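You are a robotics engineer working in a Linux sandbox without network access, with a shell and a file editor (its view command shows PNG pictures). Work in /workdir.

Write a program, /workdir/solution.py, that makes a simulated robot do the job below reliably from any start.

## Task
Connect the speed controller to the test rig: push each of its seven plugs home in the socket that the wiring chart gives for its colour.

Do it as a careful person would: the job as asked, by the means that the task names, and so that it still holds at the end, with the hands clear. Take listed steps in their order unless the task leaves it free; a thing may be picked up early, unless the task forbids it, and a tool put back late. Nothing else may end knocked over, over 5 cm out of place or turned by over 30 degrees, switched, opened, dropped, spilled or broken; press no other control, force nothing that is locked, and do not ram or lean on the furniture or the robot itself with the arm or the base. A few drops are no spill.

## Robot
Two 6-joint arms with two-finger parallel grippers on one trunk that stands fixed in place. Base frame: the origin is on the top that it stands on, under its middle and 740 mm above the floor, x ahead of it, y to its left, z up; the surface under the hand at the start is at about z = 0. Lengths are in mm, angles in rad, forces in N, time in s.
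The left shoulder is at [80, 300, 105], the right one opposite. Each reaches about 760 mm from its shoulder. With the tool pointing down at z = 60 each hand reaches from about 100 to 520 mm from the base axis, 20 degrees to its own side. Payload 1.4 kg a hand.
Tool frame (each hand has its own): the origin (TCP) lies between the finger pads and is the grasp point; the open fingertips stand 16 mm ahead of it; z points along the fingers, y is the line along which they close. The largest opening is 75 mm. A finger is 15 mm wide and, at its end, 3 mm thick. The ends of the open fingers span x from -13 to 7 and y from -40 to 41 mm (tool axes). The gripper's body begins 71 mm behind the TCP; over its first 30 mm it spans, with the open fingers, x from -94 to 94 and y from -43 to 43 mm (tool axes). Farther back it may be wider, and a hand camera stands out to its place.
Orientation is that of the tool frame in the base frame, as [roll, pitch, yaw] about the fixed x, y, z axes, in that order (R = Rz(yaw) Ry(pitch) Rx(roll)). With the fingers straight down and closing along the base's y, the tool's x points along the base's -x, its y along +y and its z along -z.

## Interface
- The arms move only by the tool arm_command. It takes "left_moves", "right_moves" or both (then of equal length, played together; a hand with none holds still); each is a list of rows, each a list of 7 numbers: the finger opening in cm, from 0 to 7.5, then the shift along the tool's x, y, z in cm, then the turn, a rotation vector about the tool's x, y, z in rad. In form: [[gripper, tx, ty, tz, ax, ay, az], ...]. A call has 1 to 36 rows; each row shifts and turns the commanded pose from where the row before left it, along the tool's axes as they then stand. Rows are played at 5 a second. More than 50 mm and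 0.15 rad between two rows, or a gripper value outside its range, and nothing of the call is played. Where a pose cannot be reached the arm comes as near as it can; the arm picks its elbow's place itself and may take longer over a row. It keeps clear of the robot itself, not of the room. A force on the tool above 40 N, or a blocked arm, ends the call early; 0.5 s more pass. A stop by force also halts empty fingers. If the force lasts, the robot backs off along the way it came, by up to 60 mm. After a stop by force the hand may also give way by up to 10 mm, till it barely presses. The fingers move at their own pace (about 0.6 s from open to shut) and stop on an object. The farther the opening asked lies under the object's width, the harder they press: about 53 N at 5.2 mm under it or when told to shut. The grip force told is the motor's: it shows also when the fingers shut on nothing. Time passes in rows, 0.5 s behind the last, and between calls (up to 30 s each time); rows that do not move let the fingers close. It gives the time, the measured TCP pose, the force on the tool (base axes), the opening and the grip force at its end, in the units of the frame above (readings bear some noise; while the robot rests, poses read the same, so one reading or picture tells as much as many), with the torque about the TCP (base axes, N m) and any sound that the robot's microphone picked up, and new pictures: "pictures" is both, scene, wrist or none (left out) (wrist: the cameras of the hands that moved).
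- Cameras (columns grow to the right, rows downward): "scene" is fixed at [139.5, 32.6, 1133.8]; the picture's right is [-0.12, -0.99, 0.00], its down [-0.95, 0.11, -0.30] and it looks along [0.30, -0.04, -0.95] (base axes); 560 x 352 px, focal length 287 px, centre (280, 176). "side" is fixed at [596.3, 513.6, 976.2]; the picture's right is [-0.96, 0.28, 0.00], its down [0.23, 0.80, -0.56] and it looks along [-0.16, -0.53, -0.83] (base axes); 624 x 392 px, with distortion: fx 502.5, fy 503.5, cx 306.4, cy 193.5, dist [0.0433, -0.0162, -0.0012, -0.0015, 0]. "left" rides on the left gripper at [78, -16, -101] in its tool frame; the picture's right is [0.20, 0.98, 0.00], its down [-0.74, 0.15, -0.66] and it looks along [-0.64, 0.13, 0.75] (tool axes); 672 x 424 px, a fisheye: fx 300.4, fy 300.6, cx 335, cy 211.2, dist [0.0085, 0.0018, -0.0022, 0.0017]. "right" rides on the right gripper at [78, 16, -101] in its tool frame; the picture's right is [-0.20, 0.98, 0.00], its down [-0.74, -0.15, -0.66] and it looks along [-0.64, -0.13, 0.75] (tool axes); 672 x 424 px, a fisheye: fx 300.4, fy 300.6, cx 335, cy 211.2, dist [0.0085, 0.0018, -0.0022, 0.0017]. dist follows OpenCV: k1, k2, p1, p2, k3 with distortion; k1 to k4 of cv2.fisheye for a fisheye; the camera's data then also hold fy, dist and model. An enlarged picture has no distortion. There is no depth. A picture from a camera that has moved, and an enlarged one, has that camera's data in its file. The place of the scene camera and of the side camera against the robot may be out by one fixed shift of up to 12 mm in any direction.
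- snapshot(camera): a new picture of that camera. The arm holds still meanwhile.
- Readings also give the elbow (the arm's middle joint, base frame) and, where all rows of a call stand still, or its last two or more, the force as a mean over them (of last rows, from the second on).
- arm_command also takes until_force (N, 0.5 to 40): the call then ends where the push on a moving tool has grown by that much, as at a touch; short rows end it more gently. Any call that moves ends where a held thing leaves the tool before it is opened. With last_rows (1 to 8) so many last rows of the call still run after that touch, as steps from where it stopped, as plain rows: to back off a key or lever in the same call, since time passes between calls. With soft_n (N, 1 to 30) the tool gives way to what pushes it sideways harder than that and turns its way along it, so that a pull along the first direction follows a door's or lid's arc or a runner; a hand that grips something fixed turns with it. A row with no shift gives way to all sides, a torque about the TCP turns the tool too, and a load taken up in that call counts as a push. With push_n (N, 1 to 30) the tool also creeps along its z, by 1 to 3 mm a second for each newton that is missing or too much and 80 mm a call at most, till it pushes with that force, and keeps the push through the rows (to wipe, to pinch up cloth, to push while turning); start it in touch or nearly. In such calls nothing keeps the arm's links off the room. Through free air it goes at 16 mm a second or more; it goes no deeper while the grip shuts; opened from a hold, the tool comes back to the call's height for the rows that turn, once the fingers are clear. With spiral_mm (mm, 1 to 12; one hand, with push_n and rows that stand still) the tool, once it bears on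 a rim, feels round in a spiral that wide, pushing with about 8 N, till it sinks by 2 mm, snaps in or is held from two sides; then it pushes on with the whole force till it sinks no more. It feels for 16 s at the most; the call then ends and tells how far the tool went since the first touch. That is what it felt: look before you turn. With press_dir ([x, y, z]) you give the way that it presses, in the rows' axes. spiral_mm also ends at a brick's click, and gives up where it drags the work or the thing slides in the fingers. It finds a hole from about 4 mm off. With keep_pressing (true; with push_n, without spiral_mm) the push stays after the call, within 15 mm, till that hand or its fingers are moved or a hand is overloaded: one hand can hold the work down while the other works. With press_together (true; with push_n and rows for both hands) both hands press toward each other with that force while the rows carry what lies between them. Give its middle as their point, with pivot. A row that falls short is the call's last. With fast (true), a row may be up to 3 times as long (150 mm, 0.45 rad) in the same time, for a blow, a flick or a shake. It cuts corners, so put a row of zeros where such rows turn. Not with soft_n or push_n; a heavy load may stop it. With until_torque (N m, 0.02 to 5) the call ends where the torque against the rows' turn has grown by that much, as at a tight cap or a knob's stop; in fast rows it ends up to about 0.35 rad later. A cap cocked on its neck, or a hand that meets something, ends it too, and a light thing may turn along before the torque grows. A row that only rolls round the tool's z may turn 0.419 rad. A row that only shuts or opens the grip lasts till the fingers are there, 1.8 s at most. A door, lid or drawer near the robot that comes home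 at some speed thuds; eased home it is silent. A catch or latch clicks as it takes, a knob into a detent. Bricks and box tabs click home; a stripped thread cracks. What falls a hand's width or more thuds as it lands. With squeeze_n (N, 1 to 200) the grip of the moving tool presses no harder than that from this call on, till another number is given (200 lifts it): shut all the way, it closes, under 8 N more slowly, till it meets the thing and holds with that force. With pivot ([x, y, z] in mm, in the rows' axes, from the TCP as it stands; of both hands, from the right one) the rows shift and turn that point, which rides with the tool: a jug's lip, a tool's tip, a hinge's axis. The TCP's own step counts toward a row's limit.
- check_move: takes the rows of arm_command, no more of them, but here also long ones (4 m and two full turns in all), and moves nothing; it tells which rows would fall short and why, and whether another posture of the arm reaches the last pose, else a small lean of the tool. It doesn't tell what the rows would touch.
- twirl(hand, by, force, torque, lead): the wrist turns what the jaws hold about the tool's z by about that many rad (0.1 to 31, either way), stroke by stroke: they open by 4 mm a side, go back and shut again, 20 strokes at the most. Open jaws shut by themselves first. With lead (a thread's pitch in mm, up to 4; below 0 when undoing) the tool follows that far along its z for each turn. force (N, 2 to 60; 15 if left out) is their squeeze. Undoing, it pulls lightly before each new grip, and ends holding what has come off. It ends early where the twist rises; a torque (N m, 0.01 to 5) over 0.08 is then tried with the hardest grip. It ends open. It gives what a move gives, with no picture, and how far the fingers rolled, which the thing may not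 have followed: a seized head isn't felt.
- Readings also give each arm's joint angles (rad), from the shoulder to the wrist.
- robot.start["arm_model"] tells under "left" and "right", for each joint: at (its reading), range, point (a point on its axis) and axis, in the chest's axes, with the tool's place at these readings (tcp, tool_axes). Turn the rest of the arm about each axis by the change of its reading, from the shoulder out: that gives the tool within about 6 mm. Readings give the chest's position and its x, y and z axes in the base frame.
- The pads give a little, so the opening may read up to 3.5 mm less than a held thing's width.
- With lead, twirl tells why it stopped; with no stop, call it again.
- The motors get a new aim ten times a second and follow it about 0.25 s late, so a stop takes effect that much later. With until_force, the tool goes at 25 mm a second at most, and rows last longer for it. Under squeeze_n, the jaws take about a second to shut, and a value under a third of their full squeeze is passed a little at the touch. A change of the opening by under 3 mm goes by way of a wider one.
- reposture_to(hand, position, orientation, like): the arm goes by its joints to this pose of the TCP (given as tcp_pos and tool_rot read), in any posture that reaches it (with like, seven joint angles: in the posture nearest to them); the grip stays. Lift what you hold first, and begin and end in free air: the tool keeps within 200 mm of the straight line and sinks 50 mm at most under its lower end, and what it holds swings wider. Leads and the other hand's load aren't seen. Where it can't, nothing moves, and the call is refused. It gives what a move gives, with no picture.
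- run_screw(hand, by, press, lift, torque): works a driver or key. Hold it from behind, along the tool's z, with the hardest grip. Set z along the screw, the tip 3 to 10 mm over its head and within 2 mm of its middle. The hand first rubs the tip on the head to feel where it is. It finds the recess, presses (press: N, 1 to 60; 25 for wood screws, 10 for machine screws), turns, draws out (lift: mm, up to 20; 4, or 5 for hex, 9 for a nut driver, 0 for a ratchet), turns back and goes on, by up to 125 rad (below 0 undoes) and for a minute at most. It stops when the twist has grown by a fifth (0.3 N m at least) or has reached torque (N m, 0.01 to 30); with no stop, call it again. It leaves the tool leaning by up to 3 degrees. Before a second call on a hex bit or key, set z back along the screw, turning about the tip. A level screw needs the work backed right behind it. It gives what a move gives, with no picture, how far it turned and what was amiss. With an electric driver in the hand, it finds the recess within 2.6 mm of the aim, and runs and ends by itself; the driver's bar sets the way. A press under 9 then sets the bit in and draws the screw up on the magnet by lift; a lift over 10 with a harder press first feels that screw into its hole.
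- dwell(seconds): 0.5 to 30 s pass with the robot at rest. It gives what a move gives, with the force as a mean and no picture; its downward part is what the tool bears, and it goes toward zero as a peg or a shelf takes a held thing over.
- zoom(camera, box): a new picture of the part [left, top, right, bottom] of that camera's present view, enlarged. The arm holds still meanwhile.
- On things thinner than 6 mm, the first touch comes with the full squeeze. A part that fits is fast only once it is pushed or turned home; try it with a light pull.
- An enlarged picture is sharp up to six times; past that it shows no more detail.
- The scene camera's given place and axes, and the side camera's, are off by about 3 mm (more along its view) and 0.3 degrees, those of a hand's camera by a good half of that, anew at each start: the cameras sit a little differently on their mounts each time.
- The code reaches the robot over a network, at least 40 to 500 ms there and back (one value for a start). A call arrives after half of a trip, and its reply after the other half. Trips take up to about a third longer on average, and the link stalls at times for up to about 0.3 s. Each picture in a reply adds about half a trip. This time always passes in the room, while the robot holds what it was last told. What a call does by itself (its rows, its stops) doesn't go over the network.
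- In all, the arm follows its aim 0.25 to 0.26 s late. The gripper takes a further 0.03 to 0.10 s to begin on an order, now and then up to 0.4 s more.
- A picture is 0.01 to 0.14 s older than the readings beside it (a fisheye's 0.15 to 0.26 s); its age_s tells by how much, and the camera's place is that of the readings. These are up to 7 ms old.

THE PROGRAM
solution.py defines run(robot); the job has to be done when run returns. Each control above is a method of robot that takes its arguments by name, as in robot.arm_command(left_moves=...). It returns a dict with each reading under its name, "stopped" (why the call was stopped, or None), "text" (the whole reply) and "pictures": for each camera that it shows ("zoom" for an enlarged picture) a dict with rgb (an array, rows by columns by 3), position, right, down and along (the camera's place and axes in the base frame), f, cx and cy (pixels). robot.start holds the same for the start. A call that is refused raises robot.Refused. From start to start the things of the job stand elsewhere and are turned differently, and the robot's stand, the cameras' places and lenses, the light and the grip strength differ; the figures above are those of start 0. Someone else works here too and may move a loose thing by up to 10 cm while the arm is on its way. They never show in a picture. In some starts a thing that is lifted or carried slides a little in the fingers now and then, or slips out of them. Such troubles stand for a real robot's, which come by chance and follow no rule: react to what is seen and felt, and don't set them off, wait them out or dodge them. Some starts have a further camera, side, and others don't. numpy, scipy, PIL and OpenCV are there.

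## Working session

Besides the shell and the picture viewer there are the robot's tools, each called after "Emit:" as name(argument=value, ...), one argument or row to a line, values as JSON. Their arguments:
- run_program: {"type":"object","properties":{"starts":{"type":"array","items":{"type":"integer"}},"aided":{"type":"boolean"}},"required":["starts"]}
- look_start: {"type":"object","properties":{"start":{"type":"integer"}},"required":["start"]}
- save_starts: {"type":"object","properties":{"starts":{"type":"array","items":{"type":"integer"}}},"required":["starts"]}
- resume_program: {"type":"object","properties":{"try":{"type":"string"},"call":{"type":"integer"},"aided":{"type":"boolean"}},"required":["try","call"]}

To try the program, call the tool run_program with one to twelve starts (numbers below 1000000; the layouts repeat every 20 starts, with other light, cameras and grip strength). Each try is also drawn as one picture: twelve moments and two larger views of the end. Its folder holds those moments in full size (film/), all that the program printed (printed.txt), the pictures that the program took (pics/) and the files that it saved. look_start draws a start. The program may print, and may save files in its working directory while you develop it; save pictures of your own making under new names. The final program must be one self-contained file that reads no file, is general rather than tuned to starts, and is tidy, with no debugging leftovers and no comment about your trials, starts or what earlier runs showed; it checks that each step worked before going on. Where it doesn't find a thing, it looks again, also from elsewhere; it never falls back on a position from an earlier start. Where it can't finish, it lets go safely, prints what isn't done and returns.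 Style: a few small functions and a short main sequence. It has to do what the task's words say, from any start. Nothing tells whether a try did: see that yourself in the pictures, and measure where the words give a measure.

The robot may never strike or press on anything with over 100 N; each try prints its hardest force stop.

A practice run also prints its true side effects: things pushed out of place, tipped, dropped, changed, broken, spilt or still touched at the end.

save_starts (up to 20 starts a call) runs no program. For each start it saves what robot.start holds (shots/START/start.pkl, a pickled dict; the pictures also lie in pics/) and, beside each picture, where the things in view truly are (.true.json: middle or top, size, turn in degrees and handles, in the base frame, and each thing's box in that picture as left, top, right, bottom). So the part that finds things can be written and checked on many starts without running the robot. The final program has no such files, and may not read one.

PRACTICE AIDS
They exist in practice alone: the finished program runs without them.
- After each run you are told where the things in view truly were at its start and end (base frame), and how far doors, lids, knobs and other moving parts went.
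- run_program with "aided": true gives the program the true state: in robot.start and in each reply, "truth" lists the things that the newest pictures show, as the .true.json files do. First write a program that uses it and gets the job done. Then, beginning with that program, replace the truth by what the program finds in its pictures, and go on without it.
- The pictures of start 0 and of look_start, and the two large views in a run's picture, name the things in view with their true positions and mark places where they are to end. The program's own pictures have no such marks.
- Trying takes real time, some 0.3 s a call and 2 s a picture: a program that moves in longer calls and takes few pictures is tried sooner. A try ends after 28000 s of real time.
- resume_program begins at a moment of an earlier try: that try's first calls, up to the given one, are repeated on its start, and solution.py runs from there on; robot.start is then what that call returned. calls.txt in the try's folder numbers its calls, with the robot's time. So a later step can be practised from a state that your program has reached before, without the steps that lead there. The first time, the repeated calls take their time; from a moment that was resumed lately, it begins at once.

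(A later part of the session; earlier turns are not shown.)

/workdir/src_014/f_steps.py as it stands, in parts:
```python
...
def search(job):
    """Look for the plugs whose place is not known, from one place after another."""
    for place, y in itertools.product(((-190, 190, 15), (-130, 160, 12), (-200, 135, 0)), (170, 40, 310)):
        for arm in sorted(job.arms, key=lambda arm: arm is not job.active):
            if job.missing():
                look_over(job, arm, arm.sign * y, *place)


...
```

Emit:
run_program(
  starts=[52,53,54,55,56,57,58,59,62,65,66,69],
)

```text
start 52: the program ran to its end; ended at 517 s after 293 calls; force stops 0; side effects: none; picture: runs/016_start52/film.png
truly, at the start (base frame, mm): green loom lead middle [301.0, -110.0, 4.0]; green loom plug middle [335.0, -45.0, 8.0], turned 3.0 degrees; purple loom lead middle [309.0, -143.0, 4.0]; purple loom plug middle [391.0, -97.0, 8.0], turned -1.0 degrees; yellow loom lead middle [296.0, -153.0, 4.0]; yellow loom plug middle [435.0, -202.0, 8.0], turned -91.0 degrees; orange loom lead middle [241.0, -190.0, 4.0]; orange loom plug middle [360.0, -263.0, 8.0], turned -83.0 degrees; blue loom lead middle [306.0, 136.0, 4.0]; blue loom plug middle [327.0, 48.0, 8.0], turned -176.0 degrees; red loom lead middle [297.0, 192.0, 4.0]; red loom plug middle [380.0, 137.0, 8.0], turned -179.0 degrees; white loom lead middle [272.0, 214.0, 4.0]; white loom plug middle [416.0, 254.0, 8.0], turned -88.0 degrees; scrap tray middle [335.0, 480.0, 13.0], turned -93.0 degrees; brass thumb nut middle [285.0, 662.0, 110.0], turned -90.0 degrees
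truly, at the end (base frame, mm): green loom lead middle [361.0, -83.0, 14.0]; green loom plug middle [483.0, -55.0, 38.0], turned -89.0 degrees; purple loom lead middle [332.0, -158.0, 12.0]; purple loom plug middle [483.0, -205.0, 38.0], turned -89.0 degrees; yellow loom lead middle [329.0, -122.0, 12.0]; yellow loom plug middle [483.0, -130.0, 38.0], turned -90.0 degrees; orange loom lead middle [349.0, -15.0, 13.0]; orange loom plug middle [483.0, 95.0, 38.0], turned -90.0 degrees; blue loom lead middle [346.0, 159.0, 15.0]; blue loom plug middle [483.0, 170.0, 38.0], turned -91.0 degrees; red loom lead middle [351.0, 110.0, 11.0]; red loom plug middle [483.0, 20.0, 38.0], turned -90.0 degrees; white loom lead middle [317.0, 206.0, 11.0]; white loom plug middle [483.0, 245.0, 38.0], turned -89.0 degrees; scrap tray middle [335.0, 480.0, 13.0], turned -93.0 degrees; brass thumb nut middle [285.0, 662.0, 110.0], turned -90.0 degrees
All seven plugs are home.
elbow room 94 b(r)brp(y)pgywoo cpu 74 s, robot 517 s, calls 293, pictures 76

start 53: the program ran to its end; ended at 505 s after 282 calls; force stops 0; side effects: none; picture: runs/016_start53/film.png
truly, at the start (base frame, mm): green loom lead middle [332.0, -89.0, 4.0]; green loom plug middle [385.0, -2.0, 8.0], turned -8.0 degrees; purple loom lead middle [308.0, -146.0, 4.0]; purple loom plug middle [396.0, -105.0, 8.0], turned -6.0 degrees; yellow loom lead middle [291.0, -160.0, 4.0]; yellow loom plug middle [424.0, -223.0, 8.0], turned -85.0 degrees; orange loom lead middle [255.0, -193.0, 4.0]; orange loom plug middle [383.0, -279.0, 8.0], turned -94.0 degrees; blue loom lead middle [326.0, 145.0, 4.0]; blue loom plug middle [388.0, 71.0, 8.0], turned -179.0 degrees; red loom lead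 middle [307.0, 197.0, 4.0]; red loom plug middle [390.0, 152.0, 8.0], turned 176.0 degrees; white loom lead middle [265.0, 220.0, 4.0]; white loom plug middle [405.0, 279.0, 8.0], turned -84.0 degrees; scrap tray middle [335.0, 480.0, 13.0], turned -93.0 degrees; brass thumb nut middle [285.0, 662.0, 110.0], turned -90.0 degrees
truly, at the end (base frame, mm): green loom lead middle [358.0, -83.0, 14.0]; green loom plug middle [483.0, -55.0, 38.0], turned -90.0 degrees; purple loom lead middle [330.0, -156.0, 12.0]; purple loom plug middle [483.0, -205.0, 38.0], turned -90.0 degrees; yellow loom lead middle [330.0, -123.0, 15.0]; yellow loom plug middle [483.0, -130.0, 38.0], turned -90.0 degrees; orange loom lead middle [349.0, -15.0, 12.0]; orange loom plug middle [483.0, 95.0, 38.0], turned -90.0 degrees; blue loom lead middle [346.0, 157.0, 15.0]; blue loom plug middle [483.0, 170.0, 38.0], turned -90.0 degrees; red loom lead middle [351.0, 109.0, 10.0]; red loom plug middle [483.0, 20.0, 38.0], turned -90.0 degrees; white loom lead middle [317.0, 206.0, 11.0]; white loom plug middle [483.0, 245.0, 38.0], turned -90.0 degrees; scrap tray middle [335.0, 480.0, 13.0], turned -93.0 degrees; brass thumb nut middle [285.0, 662.0, 110.0], turned -90.0 degrees
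All seven plugs are home.
elbow room 77 b(r)bp(y)pgrywoo cpu 72 s, robot 505 s, calls 282, pictures 72

start 54: the program ran to its end; ended at 805 s after 396 calls; force stops 0; side effects: none; picture: runs/016_start54/film.png
truly, at the start (base frame, mm): green loom lead middle [319.0, -107.0, 4.0]; green loom plug middle [376.0, -40.0, 8.0], turned -6.0 degrees; purple loom lead middle [324.0, -140.0, 4.0]; purple loom plug middle [420.0, -97.0, 8.0], turned -2.0 degrees; yellow loom lead middle [264.0, -164.0, 4.0]; yellow loom plug middle [375.0, -228.0, 8.0], turned -89.0 degrees; orange loom lead middle [271.0, -188.0, 4.0]; orange loom plug middle [419.0, -274.0, 8.0], turned -94.0 degrees; blue loom lead middle [326.0, 137.0, 4.0]; blue loom plug middle [377.0, 52.0, 8.0], turned -174.0 degrees; red loom lead middle [317.0, 194.0, 4.0]; red loom plug middle [411.0, 146.0, 8.0], turned 178.0 degrees; white loom lead middle [262.0, 234.0, 4.0]; white loom plug middle [393.0, 324.0, 8.0], turned -97.0 degrees; scrap tray middle [335.0, 480.0, 13.0], turned -93.0 degrees; brass thumb nut middle [285.0, 662.0, 110.0], turned -90.0 degrees
truly, at the end (base frame, mm): green loom lead middle [360.0, -83.0, 14.0]; green loom plug middle [483.0, -55.0, 38.0], turned -90.0 degrees; purple loom lead middle [329.0, -155.0, 11.0]; purple loom plug middle [483.0, -205.0, 38.0], turned -90.0 degrees; yellow loom lead middle [334.0, -125.0, 14.0]; yellow loom plug middle [483.0, -130.0, 38.0], turned -90.0 degrees; orange loom lead middle [347.0, -14.0, 12.0]; orange loom plug middle [483.0, 95.0, 38.0], turned -90.0 degrees; blue loom lead middle [346.0, 158.0, 13.0]; blue loom plug middle [483.0, 170.0, 38.0], turned -91.0 degrees; red loom lead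 middle [342.0, 174.0, 6.0]; red loom plug middle [438.0, 106.0, 10.0], turned -165.0 degrees; white loom lead middle [314.0, 205.0, 11.0]; white loom plug middle [483.0, 245.0, 38.0], turned -90.0 degrees; scrap tray middle [335.0, 480.0, 13.0], turned -93.0 degrees; brass thumb nut middle [285.0, 662.0, 110.0], turned -90.0 degrees
red plug: it does not sit well in the fingers
red plug: it does not sit well in the fingers
red plug: it is no longer where it was
red plug: the hand cannot get at it
red plug: the hand cannot get at it
red plug: the hand cannot get at it
red plug: the hand cannot get at it
red plug: the hand cannot get at it
red plug: the hand cannot get at it
red plug: the hand cannot get at it
red plug: the hand cannot get at it
red plug: the hand cannot get at it
red plug: the hand cannot get at it
red plug: the hand cannot get at it
red plug: the hand cannot get at it
red plug: the hand cannot get at it
red plug: the hand cannot get at it
red plug: the hand cannot get at it
red plug: the hand cannot get at it
red plug: the hand cannot get at it
red plug: the hand cannot get at it
red plug: the hand cannot get at it
Not connected: red
elbow room 56 b(r)bpgrrrywoorrrrrrrrrrrrrrrrrrr cpu 110 s, robot 804 s, calls 396, pictures 111

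start 55: the program ran to its end; ended at 520 s after 287 calls; force stops 0; side effects: none; picture: runs/016_start55/film.png
truly, at the start (base frame, mm): green loom lead middle [314.0, -97.0, 4.0]; green loom plug middle [339.0, -15.0, 8.0], turned 3.0 degrees; purple loom lead middle [338.0, -137.0, 4.0]; purple loom plug middle [440.0, -92.0, 8.0], turned 0.0 degrees; yellow loom lead middle [287.0, -162.0, 4.0]; yellow loom plug middle [416.0, -226.0, 8.0], turned -89.0 degrees; orange loom lead middle [258.0, -191.0, 4.0]; orange loom plug middle [389.0, -265.0, 8.0], turned -84.0 degrees; blue loom lead middle [322.0, 148.0, 4.0]; blue loom plug middle [374.0, 75.0, 8.0], turned -179.0 degrees; red loom lead middle [293.0, 201.0, 4.0]; red loom plug middle [382.0, 163.0, 8.0], turned -174.0 degrees; white loom lead middle [273.0, 219.0, 4.0]; white loom plug middle [419.0, 273.0, 8.0], turned -89.0 degrees; scrap tray middle [335.0, 480.0, 13.0], turned -93.0 degrees; brass thumb nut middle [285.0, 662.0, 110.0], turned -90.0 degrees
truly, at the end (base frame, mm): green loom lead middle [359.0, -83.0, 14.0]; green loom plug middle [483.0, -55.0, 38.0], turned -90.0 degrees; purple loom lead middle [330.0, -155.0, 11.0]; purple loom plug middle [483.0, -205.0, 38.0], turned -89.0 degrees; yellow loom lead middle [332.0, -124.0, 15.0]; yellow loom plug middle [483.0, -130.0, 38.0], turned -90.0 degrees; orange loom lead middle [347.0, -15.0, 12.0]; orange loom plug middle [483.0, 95.0, 38.0], turned -89.0 degrees; blue loom lead middle [347.0, 158.0, 14.0]; blue loom plug middle [483.0, 170.0, 38.0], turned -90.0 degrees; red loom lead middle [350.0, 109.0, 10.0]; red loom plug middle [483.0, 20.0, 38.0], turned -90.0 degrees; white loom lead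 middle [316.0, 206.0, 11.0]; white loom plug middle [483.0, 245.0, 38.0], turned -90.0 degrees; scrap tray middle [335.0, 480.0, 13.0], turned -93.0 degrees; brass thumb nut middle [285.0, 662.0, 110.0], turned -90.0 degrees
All seven plugs are home.
elbow room 96 b(r)bp(y)pgrywoo cpu 78 s, robot 520 s, calls 287, pictures 72

start 56: the program ran to its end; ended at 491 s after 273 calls; force stops 0; side effects: none; picture: runs/016_start56/film.png
truly, at the start (base frame, mm): green loom lead middle [312.0, -103.0, 4.0]; green loom plug middle [353.0, -27.0, 8.0], turned -4.0 degrees; purple loom lead middle [328.0, -149.0, 4.0]; purple loom plug middle [430.0, -123.0, 8.0], turned -2.0 degrees; yellow loom lead middle [267.0, -159.0, 4.0]; yellow loom plug middle [385.0, -218.0, 8.0], turned -94.0 degrees; orange loom lead middle [252.0, -191.0, 4.0]; orange loom plug middle [379.0, -271.0, 8.0], turned -91.0 degrees; blue loom lead middle [319.0, 138.0, 4.0]; blue loom plug middle [356.0, 51.0, 8.0], turned 180.0 degrees; red loom lead middle [303.0, 196.0, 4.0]; red loom plug middle [399.0, 149.0, 8.0], turned -173.0 degrees; white loom lead middle [267.0, 232.0, 4.0]; white loom plug middle [402.0, 319.0, 8.0], turned -98.0 degrees; scrap tray middle [335.0, 480.0, 13.0], turned -93.0 degrees; brass thumb nut middle [285.0, 662.0, 110.0], turned -90.0 degrees
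truly, at the end (base frame, mm): green loom lead middle [359.0, -83.0, 14.0]; green loom plug middle [483.0, -55.0, 38.0], turned -89.0 degrees; purple loom lead middle [336.0, -158.0, 10.0]; purple loom plug middle [483.0, -205.0, 38.0], turned -89.0 degrees; yellow loom lead middle [334.0, -125.0, 15.0]; yellow loom plug middle [483.0, -130.0, 38.0], turned -90.0 degrees; orange loom lead middle [349.0, -15.0, 12.0]; orange loom plug middle [483.0, 95.0, 38.0], turned -90.0 degrees; blue loom lead middle [346.0, 158.0, 15.0]; blue loom plug middle [483.0, 170.0, 38.0], turned -91.0 degrees; red loom lead middle [351.0, 110.0, 11.0]; red loom plug middle [483.0, 20.0, 38.0], turned -90.0 degrees; white loom lead middle [314.0, 205.0, 11.0]; white loom plug middle [483.0, 245.0, 38.0], turned -90.0 degrees; scrap tray middle [335.0, 480.0, 13.0], turned -93.0 degrees; brass thumb nut middle [285.0, 662.0, 110.0], turned -90.0 degrees
All seven plugs are home.
elbow room 81 b(r)bgrp(y)pyoow cpu 80 s, robot 491 s, calls 273, pictures 72

start 57: the program ran to its end; ended at 644 s after 299 calls; force stops 0; side effects: none; picture: runs/016_start57/film.png
truly, at the start (base frame, mm): green loom lead middle [304.0, -99.0, 4.0]; green loom plug middle [332.0, -19.0, 8.0], turned -7.0 degrees; purple loom lead middle [341.0, -129.0, 4.0]; purple loom plug middle [444.0, -77.0, 8.0], turned 4.0 degrees; yellow loom lead middle [290.0, -155.0, 4.0]; yellow loom plug middle [423.0, -199.0, 8.0], turned -85.0 degrees; orange loom lead middle [257.0, -193.0, 4.0]; orange loom plug middle [387.0, -284.0, 8.0], turned -96.0 degrees; blue loom lead middle [329.0, 149.0, 4.0]; blue loom plug middle [384.0, 79.0, 8.0], turned 177.0 degrees; red loom lead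 middle [345.0, 189.0, 4.0]; red loom plug middle [454.0, 148.0, 8.0], turned 174.0 degrees; white loom lead middle [295.0, 226.0, 4.0]; white loom plug middle [447.0, 305.0, 8.0], turned -95.0 degrees; scrap tray middle [335.0, 480.0, 13.0], turned -93.0 degrees; motor leaflet middle [589.0, 700.0, 133.0], turned -90.0 degrees
truly, at the end (base frame, mm): green loom lead middle [359.0, -83.0, 13.0]; green loom plug middle [483.0, -55.0, 38.0], turned -90.0 degrees; purple loom lead middle [329.0, -154.0, 10.0]; purple loom plug middle [482.0, -205.0, 37.0], turned -90.0 degrees; yellow loom lead middle [332.0, -124.0, 15.0]; yellow loom plug middle [483.0, -130.0, 38.0], turned -90.0 degrees; orange loom lead middle [348.0, -15.0, 12.0]; orange loom plug middle [483.0, 95.0, 38.0], turned -89.0 degrees; blue loom lead middle [348.0, 159.0, 15.0]; blue loom plug middle [483.0, 170.0, 38.0], turned -90.0 degrees; red loom lead middle [351.0, 109.0, 10.0]; red loom plug middle [483.0, 20.0, 38.0], turned -91.0 degrees; white loom lead middle [314.0, 205.0, 11.0]; white loom plug middle [483.0, 245.0, 38.0], turned -90.0 degrees; scrap tray middle [335.0, 480.0, 13.0], turned -93.0 degrees
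purple plug: it does not sit well in the fingers
All seven plugs are home.
elbow room 90 b(r)bp(y)ppgrywoo cpu 83 s, robot 644 s, calls 299, pictures 80

start 58: the program ran to its end; ended at 569 s after 300 calls; force stops 0; side effects: none; picture: runs/016_start58/film.png
truly, at the start (base frame, mm): green loom lead middle [327.0, -101.0, 4.0]; green loom plug middle [374.0, -26.0, 8.0], turned 5.0 degrees; purple loom lead middle [332.0, -138.0, 4.0]; purple loom plug middle [433.0, -94.0, 8.0], turned -2.0 degrees; yellow loom lead middle [306.0, -149.0, 4.0]; yellow loom plug middle [447.0, -192.0, 8.0], turned -94.0 degrees; orange loom lead middle [256.0, -192.0, 4.0]; orange loom plug middle [385.0, -274.0, 8.0], turned -91.0 degrees; blue loom lead middle [330.0, 135.0, 4.0]; blue loom plug middle [383.0, 48.0, 8.0], turned -174.0 degrees; red loom lead middle [341.0, 185.0, 4.0]; red loom plug middle [455.0, 134.0, 8.0], turned -179.0 degrees; white loom lead middle [266.0, 233.0, 4.0]; white loom plug middle [400.0, 329.0, 8.0], turned -91.0 degrees; scrap tray middle [335.0, 480.0, 13.0], turned -93.0 degrees; motor leaflet middle [589.0, 700.0, 133.0], turned -90.0 degrees
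truly, at the end (base frame, mm): green loom lead middle [359.0, -83.0, 14.0]; green loom plug middle [483.0, -55.0, 38.0], turned -90.0 degrees; purple loom lead middle [330.0, -156.0, 11.0]; purple loom plug middle [483.0, -205.0, 38.0], turned -89.0 degrees; yellow loom lead middle [332.0, -124.0, 15.0]; yellow loom plug middle [483.0, -130.0, 38.0], turned -90.0 degrees; orange loom lead middle [349.0, -15.0, 12.0]; orange loom plug middle [483.0, 95.0, 38.0], turned -90.0 degrees; blue loom lead middle [346.0, 158.0, 15.0]; blue loom plug middle [483.0, 170.0, 38.0], turned -90.0 degrees; red loom lead middle [352.0, 109.0, 10.0]; red loom plug middle [483.0, 20.0, 38.0], turned -90.0 degrees; white loom lead middle [314.0, 204.0, 11.0]; white loom plug middle [483.0, 245.0, 38.0], turned -90.0 degrees; scrap tray middle [335.0, 480.0, 13.0], turned -93.0 degrees
All seven plugs are home.
elbow room 87 b(r)bp(y)pgryoow cpu 82 s, robot 569 s, calls 300, pictures 76

start 59: the program ran to its end; ended at 591 s after 294 calls; force stops 0; side effects: none; picture: runs/016_start59/film.png
truly, at the start (base frame, mm): green loom lead middle [319.0, -143.0, 4.0]; green loom plug middle [360.0, -58.0, 8.0], turned -7.0 degrees; purple loom lead middle [345.0, -170.0, 4.0]; purple loom plug middle [453.0, -104.0, 8.0], turned -7.0 degrees; yellow loom lead middle [299.0, -211.0, 4.0]; yellow loom plug middle [434.0, -282.0, 8.0], turned -94.0 degrees; orange loom lead middle [261.0, -249.0, 4.0]; orange loom plug middle [386.0, -356.0, 8.0], turned -87.0 degrees; blue loom lead middle [314.0, 110.0, 4.0]; blue loom plug middle [373.0, 53.0, 8.0], turned -177.0 degrees; red loom lead middle [318.0, 145.0, 4.0]; red loom plug middle [413.0, 102.0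, 8.0], turned 175.0 degrees; white loom lead middle [253.0, 178.0, 4.0]; white loom plug middle [384.0, 256.0, 8.0], turned -91.0 degrees; scrap tray middle [335.0, 430.0, 13.0], turned -93.0 degrees; brass thumb nut middle [285.0, 612.0, 110.0], turned -90.0 degrees
truly, at the end (base frame, mm): green loom lead middle [358.0, -133.0, 14.0]; green loom plug middle [483.0, -105.0, 38.0], turned -90.0 degrees; purple loom lead middle [329.0, -205.0, 11.0]; purple loom plug middle [483.0, -255.0, 38.0], turned -90.0 degrees; yellow loom lead middle [332.0, -174.0, 14.0]; yellow loom plug middle [483.0, -180.0, 38.0], turned -90.0 degrees; orange loom lead middle [346.0, -63.0, 12.0]; orange loom plug middle [483.0, 45.0, 38.0], turned -90.0 degrees; blue loom lead middle [348.0, 109.0, 15.0]; blue loom plug middle [483.0, 120.0, 38.0], turned -90.0 degrees; red loom lead middle [355.0, 60.0, 11.0]; red loom plug middle [483.0, -30.0, 38.0], turned -91.0 degrees; white loom lead middle [316.0, 155.0, 11.0]; white loom plug middle [483.0, 195.0, 38.0], turned -90.0 degrees; scrap tray middle [335.0, 430.0, 13.0], turned -93.0 degrees; brass thumb nut middle [285.0, 612.0, 110.0], turned -90.0 degrees
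All seven plugs are home.
elbow room 114 p(y)pgb(r)brrywo cpu 85 s, robot 591 s, calls 294, pictures 76

start 62: the program ran to its end; ended at 601 s after 278 calls; force stops 0; side effects: none; picture: runs/016_start62/film.png
truly, at the start (base frame, mm): green loom lead middle [326.0, -43.0, 4.0]; green loom plug middle [371.0, 41.0, 8.0], turned -3.0 degrees; purple loom lead middle [337.0, -98.0, 4.0]; purple loom plug middle [441.0, -76.0, 8.0], turned 0.0 degrees; yellow loom lead middle [297.0, -112.0, 4.0]; yellow loom plug middle [429.0, -180.0, 8.0], turned -85.0 degrees; orange loom lead middle [281.0, -142.0, 4.0]; orange loom plug middle [426.0, -225.0, 8.0], turned -85.0 degrees; blue loom lead middle [308.0, 205.0, 4.0]; blue loom plug middle [355.0, 140.0, 8.0], turned -179.0 degrees; red loom lead middle [317.0, 240.0, 4.0]; red loom plug middle [409.0, 184.0, 8.0], turned -180.0 degrees; white loom lead middle [276.0, 268.0, 4.0]; white loom plug middle [423.0, 311.0, 8.0], turned -98.0 degrees; scrap tray middle [335.0, 530.0, 13.0], turned -93.0 degrees; brass thumb nut middle [285.0, 712.0, 110.0], turned -90.0 degrees
truly, at the end (base frame, mm): green loom lead middle [358.0, -32.0, 14.0]; green loom plug middle [483.0, -5.0, 38.0], turned -90.0 degrees; purple loom lead middle [331.0, -106.0, 11.0]; purple loom plug middle [483.0, -155.0, 38.0], turned -90.0 degrees; yellow loom lead middle [332.0, -74.0, 14.0]; yellow loom plug middle [483.0, -80.0, 38.0], turned -90.0 degrees; orange loom lead middle [348.0, 35.0, 12.0]; orange loom plug middle [483.0, 145.0, 38.0], turned -90.0 degrees; blue loom lead middle [347.0, 209.0, 15.0]; blue loom plug middle [483.0, 220.0, 38.0], turned -90.0 degrees; red loom lead middle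 [351.0, 159.0, 11.0]; red loom plug middle [483.0, 70.0, 38.0], turned -90.0 degrees; white loom lead middle [316.0, 255.0, 11.0]; white loom plug middle [483.0, 295.0, 38.0], turned -90.0 degrees; scrap tray middle [335.0, 530.0, 13.0], turned -93.0 degrees; brass thumb nut middle [285.0, 712.0, 110.0], turned -90.0 degrees
All seven plugs are home.
elbow room 20 gb(r)brp(y)pwyoo cpu 67 s, robot 601 s, calls 278, pictures 72

start 65: the program ran to its end; ended at 584 s after 370 calls; force stops 0; side effects: none; picture: runs/016_start65/film.png
truly, at the start (base frame, mm): green loom lead middle [225.0, -83.0, 4.0]; green loom plug middle [257.0, 11.0, 8.0], turned -4.0 degrees; purple loom lead middle [212.0, -151.0, 4.0]; purple loom plug middle [297.0, -123.0, 8.0], turned 4.0 degrees; yellow loom lead middle [192.0, -160.0, 4.0]; yellow loom plug middle [325.0, -227.0, 8.0], turned -91.0 degrees; orange loom lead middle [161.0, -190.0, 4.0]; orange loom plug middle [296.0, -265.0, 8.0], turned -89.0 degrees; blue loom lead middle [209.0, 153.0, 4.0]; blue loom plug middle [247.0, 85.0, 8.0], turned 175.0 degrees; red loom lead middle [210.0, 197.0, 4.0]; red loom plug middle [293.0, 151.0, 8.0], turned 174.0 degrees; white loom lead middle [186.0, 231.0, 4.0]; white loom plug middle [332.0, 326.0, 8.0], turned -91.0 degrees; scrap tray middle [235.0, 480.0, 13.0], turned -93.0 degrees; motor leaflet middle [489.0, 700.0, 133.0], turned -90.0 degrees
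truly, at the end (base frame, mm): green loom lead middle [257.0, -83.0, 14.0]; green loom plug middle [383.0, -55.0, 38.0], turned -90.0 degrees; purple loom lead middle [232.0, -157.0, 11.0]; purple loom plug middle [383.0, -205.0, 38.0], turned -89.0 degrees; yellow loom lead middle [198.0, -152.0, 4.0]; yellow loom plug middle [335.0, -183.0, 8.0], turned -74.0 degrees; orange loom lead middle [246.0, -14.0, 12.0]; orange loom plug middle [383.0, 95.0, 38.0], turned -90.0 degrees; blue loom lead middle [247.0, 159.0, 15.0]; blue loom plug middle [383.0, 170.0, 38.0], turned -90.0 degrees; red loom lead middle [251.0, 110.0, 10.0]; red loom plug middle [383.0, 20.0, 38.0], turned -91.0 degrees; white loom lead middle [214.0, 204.0, 10.0]; white loom plug middle [383.0, 245.0, 38.0], turned -90.0 degrees; scrap tray middle [235.0, 480.0, 13.0], turned -93.0 degrees; brass thumb nut middle [185.0, 662.0, 110.0], turned -90.0 degrees
yellow plug: the fingers did not close on the plug alone
yellow plug: the hand cannot get at it
yellow plug: the hand cannot get at it
yellow plug: the hand cannot get at it
yellow plug: the hand cannot get at it
yellow plug: the hand cannot get at it
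yellow plug: the hand cannot get at it
yellow plug: the hand cannot get at it
yellow plug: the hand cannot get at it
yellow plug: the hand cannot get at it
yellow plug: the hand cannot get at it
yellow plug: the hand cannot get at it
yellow plug: the hand cannot get at it
yellow plug: the hand cannot get at it
yellow plug: the hand cannot get at it
yellow plug: the hand cannot get at it
yellow plug: the hand cannot get at it
yellow plug: the hand cannot get at it
yellow plug: the hand cannot get at it
yellow plug: the hand cannot get at it
yellow plug: the hand cannot get at it
yellow plug: the hand cannot get at it
Not connected: yellow
elbow room 74 gb(r)brp(y)pyyywoyyyyyyyyyyyyyyyyyyy cpu 130 s, robot 584 s, calls 370, pictures 106

start 66: the program ran to its end; ended at 582 s after 293 calls; force stops 0; side effects: none; picture: runs/016_start66/film.png
truly, at the start (base frame, mm): green loom lead middle [319.0, -137.0, 4.0]; green loom plug middle [346.0, -47.0, 8.0], turned -3.0 degrees; purple loom lead middle [344.0, -174.0, 4.0]; purple loom plug middle [443.0, -112.0, 8.0], turned 3.0 degrees; yellow loom lead middle [282.0, -207.0, 4.0]; yellow loom plug middle [410.0, -261.0, 8.0], turned -94.0 degrees; orange loom lead middle [258.0, -239.0, 4.0]; orange loom plug middle [391.0, -315.0, 8.0], turned -94.0 degrees; blue loom lead middle [312.0, 98.0, 4.0]; blue loom plug middle [351.0, 23.0, 8.0], turned -180.0 degrees; red loom lead middle [336.0, 132.0, 4.0]; red loom plug middle [453.0, 75.0, 8.0], turned -174.0 degrees; white loom lead middle [262.0, 178.0, 4.0]; white loom plug middle [398.0, 263.0, 8.0], turned -85.0 degrees; scrap tray middle [335.0, 430.0, 13.0], turned -93.0 degrees; motor end cover middle [285.0, 650.0, 92.0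], turned -90.0 degrees
truly, at the end (base frame, mm): green loom lead middle [357.0, -133.0, 14.0]; green loom plug middle [483.0, -105.0, 38.0], turned -89.0 degrees; purple loom lead middle [329.0, -205.0, 11.0]; purple loom plug middle [483.0, -255.0, 38.0], turned -90.0 degrees; yellow loom lead middle [332.0, -175.0, 15.0]; yellow loom plug middle [483.0, -180.0, 38.0], turned -90.0 degrees; orange loom lead middle [350.0, -66.0, 12.0]; orange loom plug middle [483.0, 45.0, 38.0], turned -89.0 degrees; blue loom lead middle [347.0, 109.0, 15.0]; blue loom plug middle [483.0, 120.0, 38.0], turned -90.0 degrees; red loom lead middle [355.0, 59.0, 10.0]; red loom plug middle [483.0, -30.0, 38.0], turned -90.0 degrees; white loom lead middle [316.0, 155.0, 11.0]; white loom plug middle [483.0, 195.0, 38.0], turned -90.0 degrees; scrap tray middle [335.0, 430.0, 13.0], turned -93.0 degrees; motor end cover middle [285.0, 650.0, 92.0], turned -90.0 degrees
All seven plugs are home.
elbow room 151 b(r)bp(y)pgrryoow cpu 92 s, robot 582 s, calls 293, pictures 75

start 69: the program ran to its end; ended at 565 s after 287 calls; force stops 0; side effects: none; picture: runs/016_start69/film.png
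truly, at the start (base frame, mm): green loom lead middle [283.0, -93.0, 4.0]; green loom plug middle [329.0, -11.0, 8.0], turned 4.0 degrees; purple loom lead middle [273.0, -140.0, 4.0]; purple loom plug middle [362.0, -94.0, 8.0], turned 5.0 degrees; yellow loom lead middle [245.0, -148.0, 5.0]; yellow loom plug middle [381.0, -179.0, 8.0], turned -92.0 degrees; orange loom lead middle [198.0, -194.0, 4.0]; orange loom plug middle [321.0, -288.0, 8.0], turned -94.0 degrees; blue loom lead middle [244.0, 154.0, 4.0]; blue loom plug middle [278.0, 87.0, 8.0], turned -173.0 degrees; red loom lead middle [283.0, 183.0, 4.0]; red loom plug middle [406.0, 135.0, 8.0], turned -175.0 degrees; white loom lead middle [226.0, 232.0, 4.0]; white loom plug middle [367.0, 319.0, 8.0], turned -96.0 degrees; scrap tray middle [285.0, 480.0, 13.0], turned -93.0 degrees; brass thumb nut middle [235.0, 662.0, 110.0], turned -90.0 degrees
truly, at the end (base frame, mm): green loom lead middle [309.0, -83.0, 14.0]; green loom plug middle [433.0, -55.0, 38.0], turned -89.0 degrees; purple loom lead middle [279.0, -155.0, 11.0]; purple loom plug middle [433.0, -205.0, 38.0], turned -90.0 degrees; yellow loom lead middle [283.0, -125.0, 16.0]; yellow loom plug middle [433.0, -130.0, 38.0], turned -90.0 degrees; orange loom lead middle [295.0, -14.0, 14.0]; orange loom plug middle [433.0, 95.0, 38.0], turned -90.0 degrees; blue loom lead middle [297.0, 159.0, 15.0]; blue loom plug middle [433.0, 170.0, 38.0], turned -90.0 degrees; red loom lead middle [298.0, 108.0, 11.0]; red loom plug middle [433.0, 20.0, 38.0], turned -91.0 degrees; white loom lead middle [264.0, 205.0, 11.0]; white loom plug middle [433.0, 245.0, 38.0], turned -90.0 degrees; scrap tray middle [285.0, 480.0, 13.0],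 turned -93.0 degrees; brass thumb nut middle [235.0, 662.0, 110.0], turned -90.0 degrees
All seven plugs are home.
elbow room 74 b(r)bp(y)pgrywoo cpu 77 s, robot 565 s, calls 287, pictures 76
```

```bash
cd /workdir && awk '/== red subject red/{f=1} f' runs/016_start54/notes.txt | grep -v "rig \[" | cut -c1-170 | head -50; echo ......; awk '/== purple subject yellow/{f=1} f' runs/016_start65/notes.txt | grep -v "rig \[\|press" | cut -c1-170 | head -60; cat t_pics.py
```

```text
== red subject red left blockers []
    see [121] red 0.86 [-59.2  82.9   8.   -0.1 -93.6]
    see [121] white 0.85 [-102.8  305.6    7.9   -0.2   -7.5]
    plug [123] 0.75 [ 0.9 -0.6  0.1 -0.7  0.5 -0.2] opening 36
    closed 20.2 [ 0.3 -0.2  0.9  0.1 -0.1 -0. ]
    carried [-0.6 -0.2  0.6] gap 20.2
    in hand [128] 1.00/0.84 [0.1 0.4 0.9 0.9] gap 20.2
    in hand [132] 1.02/0.87 [-0.6  0.2  1.1  0.9] gap 20.2
    tip [-14.7  -0.3  -1.1] 4
    press [-11.   0.   0.] (1, 2, 2) tip [-9.   1.   0.1] [-1.1  0.6 -1.7]
    press [-11.   -0.7  -0.1] (1, 2, 2) tip [-8.6  1.2  0. ] [-1.5  0.7  0.2]
    press [-8.  -1.6 -0.1] (3, 4, 4) tip [-5.9  1.7 -0.2] [-3.3 -0.6  0.9]
    press [0 0 0] (15.0, 15.0, 0) tip [5.4 0.4 4.6] [ 1.3 -0.2  0.6]
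    press [0 0 0] (18.0, 18.0, 0) tip [ 4.7 -0.4  4.4] [ 1.6 -0.5  1.3]
    press [0 0 0] (21.0, 21.0, 0) tip [5.6 0.6 4.5] [ 1.4 -1.5  2.4]
    press [5.6 0.6 4.5] (-4.0, -4.0) tip [ 2.1 -1.1  3.7] [ 3.8 -0.8  1.3]
    press [5.6 0.6 4.5] (0, 0) tip [4.8 1.2 4. ] [-1.8  1.1  0.5]
    press [0 0 0] (8, 8, 0, 0) tip [ 4.8 -0.2  4.3] [ 1.2 -0.6  1.8]
    press [-18   0   0] (-4.0, 0, 0) tip [-19.2   0.6  -5.1] [-0.5 -0.8 -0.6]
    in hand [151] 1.02/0.55 [-4.3  0.3 -6.   1.4] gap 20.2
!! red it does not sit well in the fingers
    carried [ 0.1 -0.8  0.2] gap 20.2
    see [157] red 0.82 [-56.2  93.1   8.1  -0.  -91.8]
    see [157] white 0.85 [-102.8  305.8    8.    -0.1   -7.7]
== red subject red left blockers []
    see [159] red 0.81 [-56.1  93.2   8.1  -0.  -91.8]
    see [159] white 0.85 [-102.8  305.7    7.9   -0.2   -7.7]
    plug [161] 0.34 [ 5.1 -2.6 -0.   0.1  0.1 12.8] opening 36
    closed 19.9 [ 1.1 -1.7  0.8  0.5 -0.1 -0.2]
    carried [-0.5 -0.2  0.3] gap 19.8
    in hand [165] 0.96/0.80 [-0.8  0.4  3.2 10.9] gap 19.8
    in hand [169] 0.94/0.70 [-1.5  0.5  0.7 24.1] gap 19.8
!! red it does not sit well in the fingers
    carried [0.  0.4 0.5] gap 19.8
    see [175] red 0.74 [-49.3  92.4   8.    0.  -94.1]
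    see [175] white 0.87 [-102.9  305.8    8.    -0.2   -7.7]
== red subject red left blockers []
    see [177] red 0.74 [-49.3  92.6   8.    0.  -94.7]
    see [177] white 0.88 [-102.8  306.     8.    -0.2   -7.7]
!! red it is no longer where it was
    see [183] red 0.74 [-49.5  92.3   8.1   0.  -94. ]
    see [183] white 0.87 [-102.9  305.9    7.9   -0.1   -7.8]
== yellow subject yellow right blockers []
    see [186] orange 0.64 [ -76.2 -293.3    8.     0.    -1.6]
    see [186] yellow 0.49 [-119.6 -246.4    8.     0.     0.6]
    plug [188] 0.64 [-0.  -1.7 -0.   0.3  0.3  2.7] opening 36
    closed 20.1 [-1.7  0.5 -0.1 -0.1 -0.5  0.2]
    carried [ 1.1 -0.6  1. ] gap 19.9
    in hand [195] 1.13/0.91 [-1.2 -0.4  0.1  1. ] gap 19.9
    in hand [199] 1.14/0.94 [-2.7 -0.1  0.8  1.1] gap 19.9
......
== purple subject yellow right blockers ['yellow']
    see [121] orange 0.84 [ -99.4 -285.5    8.1    0.1    1.9]
    see [121] yellow 0.75 [ -70.1 -247.     8.     0.1    1.9]
    see [121] purple 0.89 [ -91.5 -148.7    7.9    0.    94.7]
    spot [ -50 -195    8] wish [ -70.2 -247.6] room [[11.5 12.1 13.3 13.3]]
    plug [123] 0.66 [-0.2  0.1  0.  -0.   0.5 -3.1] opening 29
    closed 20.0 [-0.8 -0.4  0.2 -0.1 -0.1  0. ]
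    carried [ 0.   0.4 -0.1] gap 19.9
    see [131] orange 0.85 [ -99.7 -285.4    8.1    0.1    1.4]
    see [131] yellow 0.79 [ -51.  -195.2    8.     0.1   10.1]
    see [131] purple 0.9 [ -91.6 -148.6    8.     0.1   95.3]
== purple subject purple right blockers []
    see [133] orange 0.87 [ -99.6 -285.7    8.1    0.     1.5]
    see [133] yellow 0.79 [ -50.9 -195.5    8.     0.1   10.8]
    see [133] purple 0.89 [ -91.7 -148.8    7.9    0.1   95.4]
    plug [135] 0.77 [ 1.2  0.8  0.1  0.3  0.5 -0.4] opening 36
    closed 19.9 [ 1.1  0.4  0.3 -0.2  0.1  0.3]
    carried [-0.2  0.4  0.4] gap 19.9
    in hand [141] 0.83/0.84 [ 0.6 -0.3  0.8  1. ] gap 19.9
    in hand [145] 0.80/0.87 [ 0.4 -0.2  1.   0.9] gap 19.9
    tip [-13.3  -0.2   0.2] 1
  *[152] 277s  heard: snap
== yellow subject yellow right blockers []
    see [160] orange 0.85 [ -99.5 -285.3    8.1    0.1    1.2]
    see [160] yellow 0.78 [ -61.1 -203.5    7.7    0.1   18.3]
    plug [162] 0.85 [-1.3  1.4  0.7  0.2  0.5 -2.6] opening 29
    closed 21.3 [-0.6 -0.5 -0.4  0.3 -0.1  0.2]
!! yellow the fingers did not close on the plug alone
    see [171] orange 0.86 [ -99.5 -285.4    8.1    0.1    1.1]
    see [171] yellow 0.71 [ -60.4 -204.3    8.     0.    15.6]
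== yellow subject yellow right blockers []
    see [173] orange 0.86 [ -99.3 -285.7    8.     0.1    1.1]
    see [173] yellow 0.78 [ -60.3 -204.7    8.     0.1   15.7]
!! yellow the hand cannot get at it
    see [177] orange 0.85 [ -99.3 -285.2    8.     0.1    1.6]
    see [177] yellow 0.72 [ -60.1 -204.3    8.     0.    15.6]
== yellow subject yellow right blockers []
    see [179] orange 0.85 [ -99.4 -285.3    8.     0.1    0.9]
    see [179] yellow 0.67 [ -60.3 -204.2    8.    -0.    15.7]
!! yellow the hand cannot get at it
    see [183] orange 0.86 [ -99.4 -285.5    8.1    0.1    1.5]
    see [183] yellow 0.7 [ -60.3 -204.3    8.     0.    15.4]
== white subject white left blockers []
    see [186] white 1.03 [-63.5 306.3   8.1   0.   -1.1]
    plug [188] 1.01 [ 1.   0.5 -0.1 -0.1 -0.1  0.4] opening 36
    closed 19.9 [ 0.8  0.9 -0.  -0.3  0.1 -0. ]
    carried [-0.1  0.1  0.4] gap 19.9
    in hand [193] 1.09/0.63 [0.9 0.2 0.8 0.5] gap 19.9
    in hand [196] 1.10/0.93 [-0.   0.   1.1  0.9] gap 19.9
    tip [-14.1   0.4  -0. ] 2
  *[203] 358s  heard: snap
== orange subject orange right blockers []
    see [212] orange 0.7 [ -99.2 -285.2    7.9    0.1    2.5]
    see [212] yellow 0.62 [ -60.  -204.4    8.    -0.1   11.1]
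    plug [214] 0.73 [-0.2 -1.1  0.3  0.1  0.4 -0.7] opening 36
    closed 20.0 [ 0.   0.1 -0.1  0.2  0.1 -0.3]
    carried [-0.7 -2.1 -0.4] gap 20.0
    in hand [219] 1.13/0.87 [ 0.6 -0.2  0.3  1.4] gap 20.0
    in hand [222] 1.12/0.89 [-0.1 -0.   0.7  1.4] gap 20.0
    tip [-13.9   0.8   0.4] 4
from dv import *
# t_pics.py RUN:n,n,n RUN:n ...
ims=[]
for a in sys.argv[1:]:
    run,ns=a.split(':');L=load(run)
    for n in ns.split(','): ims.append(draw(run,min(L,key=lambda l:abs(l['n']-int(n)))))
ims=[cv2.resize(i,(320,int(320*i.shape[0]/i.shape[1])),interpolation=cv2.INTER_AREA)[:320] for i in ims]
mont.mont(ims,'v/a.png',4)
```

```bash
cd /workdir && sed -i 's/(320,int(320\*i.shape\[0\]\/i.shape\[1\]))/(440,int(440*i.shape[0]\/i.shape[1]))/; s/\[:320\]/[:400]/; s/png.,4)/png'"'"',3)/' t_pics.py && python t_pics.py 016_start54:128,132,133,151,161,165,169,179,183 && awk '/== red subject red/{f=1} f' runs/016_start54/notes.txt | grep "rig \[" | head -8;  grep -n "mount shift" runs/016_start54/notes.txt; tail -12 runs/016_start54/notes.txt | cut -c1-150
```

```text
    rig [121] 0.99 [-1.6 -0.7 -1.2  0.1  0.3 -0.1]
    rig [123] 0.81 [ 2.   1.  -0.9 -0.   0.2 -0.1]
    rig [129] 0.99 [ 0.   0.3  0.1 -0.2  0.2 -0.1]
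    rig [133] 0.97 [ 0.4  0.3 -0.2  0.1  0.1  0. ]
    rig [157] 0.99 [-1.1 -0.  -0.9  0.1  0.2 -0.1]
    rig [159] 1.00 [-0.7 -0.8 -1.   0.1  0.3  0.2]
    rig [161] 0.79 [ 0.6  0.3 -0.4  0.   0.3  0.1]
    rig [166] 0.98 [-0.   0.1 -0.2 -0.1  0.3 -0. ]
1:    mount shift [[0.7, -1.7, -2.4], [-0.5, -1.5, -1.6], [-3.7, -0.8, -0.8]]
2:    mount shift [[3.0, 1.8, 2.0], [2.9, 1.7, 2.3], [3.0, 1.8, 2.0]]
== red subject red left blockers []
    rig [386] 0.99 [-1.3  0.9 -0.5 -0.   0.1 -0.2]
    see [386] red 0.74 [-49.5  91.7   8.    0.  -94.4]
!! red the hand cannot get at it
    rig [390] 0.99 [-0.4 -0.4 -0.7  0.   0.2  0.1]
    see [390] red 0.73 [-49.1  92.2   8.    0.  -94.6]
== red subject red left blockers []
    rig [392] 0.99 [-0.8  0.2 -0.4 -0.1  0.2 -0.1]
    see [392] red 0.73 [-49.2  91.9   8.    0.  -95.1]
!! red the hand cannot get at it
    rig [396] 0.99 [-0.7  0.1 -0.6 -0.   0.3 -0. ]
    see [396] red 0.74 [-49.2  92.4   8.    0.  -94. ]
```

View /workdir/v/a.png

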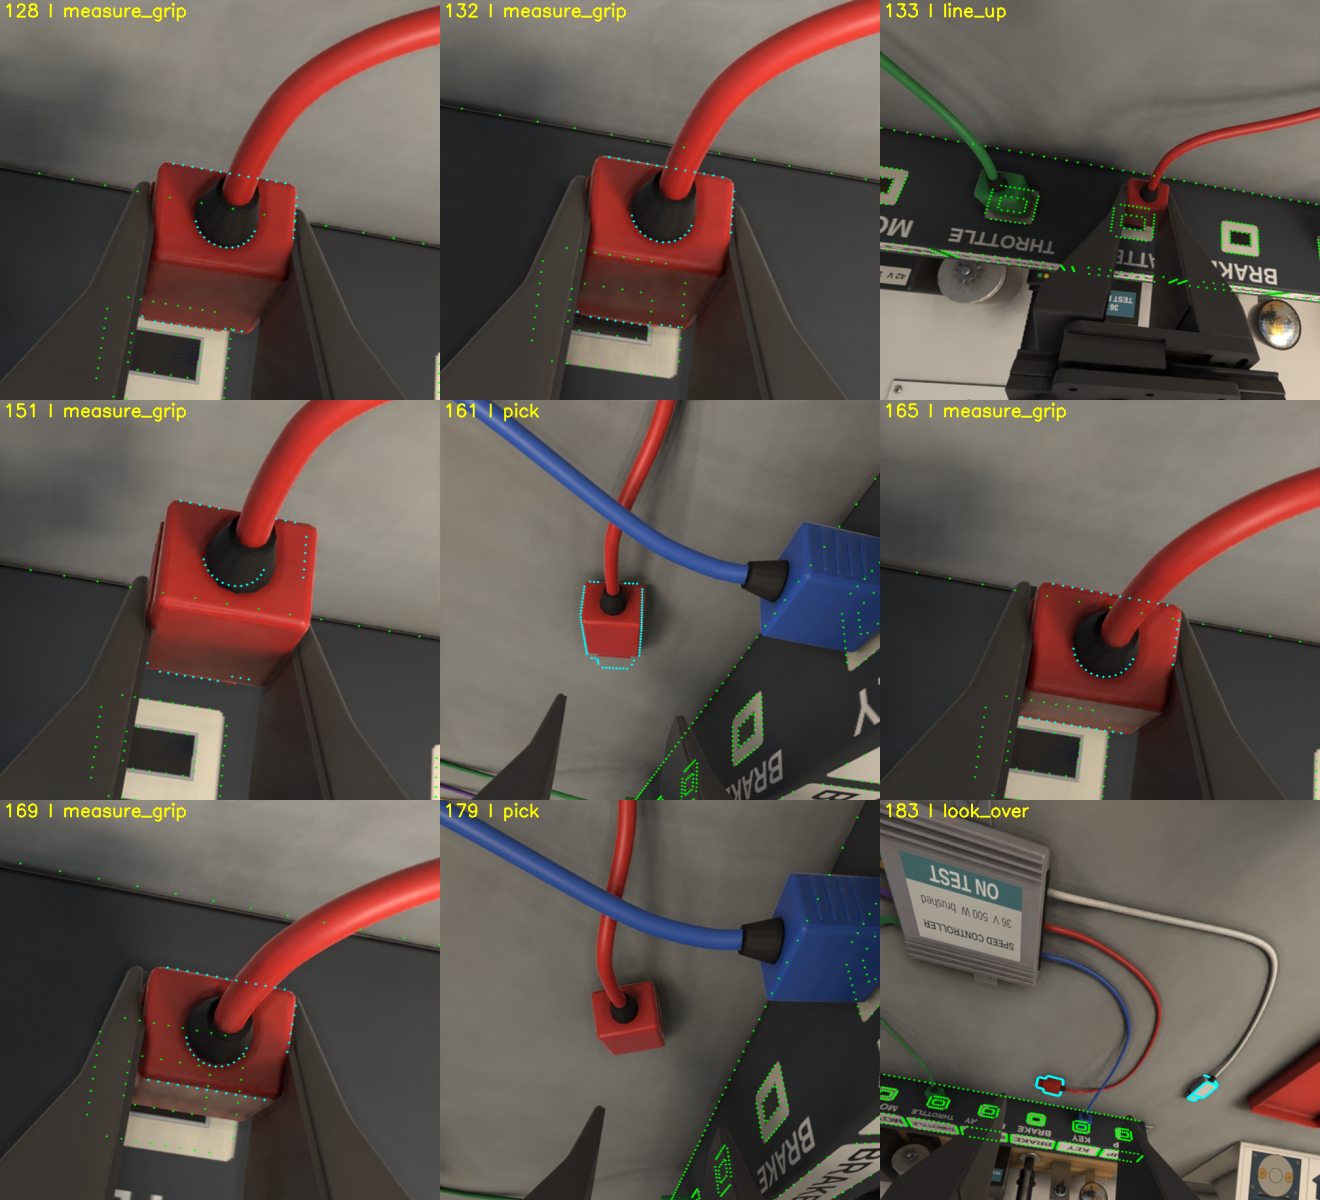

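```bash
cd /workdir && python t_pics.py 016_start65:121,133,160,162,171,365 && for d in runs/01[2346]_*; do python - $d <<'EOF'
import sys,re
d=sys.argv[1];c=None;out=[]
for l in open(d+'/notes.txt'):
    if l.startswith('=='): c=l.split()[3]
    m=re.search(r'in hand \[(\d+)\] \S+ \[(.*?)\]',l)
    if m:
        v=list(map(float,m.group(2).split()))
        if abs(v[0])>4.2 or abs(v[2])>3.2 or abs(v[3])>6: out.append('%s%s:%g,%g,%g'%(c[0],m.group(1),v[0],v[2],v[3]))
    elif 'in hand' in l: out.append(c[0]+':None')
if out: print(d[5:],' '.join(out))
EOF
done
```

```text
012_start26 r62:1.5,-3.3,1.3 p140:-0.6,-3.3,1.1 p144:0.1,-3.7,1
013_start27 r157:-0.2,-0.8,-6.2 r160:-0.1,-0.7,-6.6 r168:-0.2,-0.6,-6.7 r172:-0.1,-0.7,-6.7
013_start31 y183:-1,1.7,7.3 y186:-2.3,2.4,7.1
013_start36 g80:-1.3,-3.5,-3.8 g83:-1.2,-3.5,-3.7
013_start39 p56:-0.6,-3.4,1.4 w:None w:None w:None r307:-1.6,1.9,9 r311:-2.2,2.2,9.3
014_start49 b52:-3.5,-2.9,-21.7
016_start54 r151:-4.3,-6,1.4 r165:-0.8,3.2,10.9 r169:-1.5,0.7,24.1
016_start57 p:None
016_start59 r184:-0.8,2.5,6.2
016_start66 r165:-1.6,2.3,7.3 r169:-3,2.9,7.6
```

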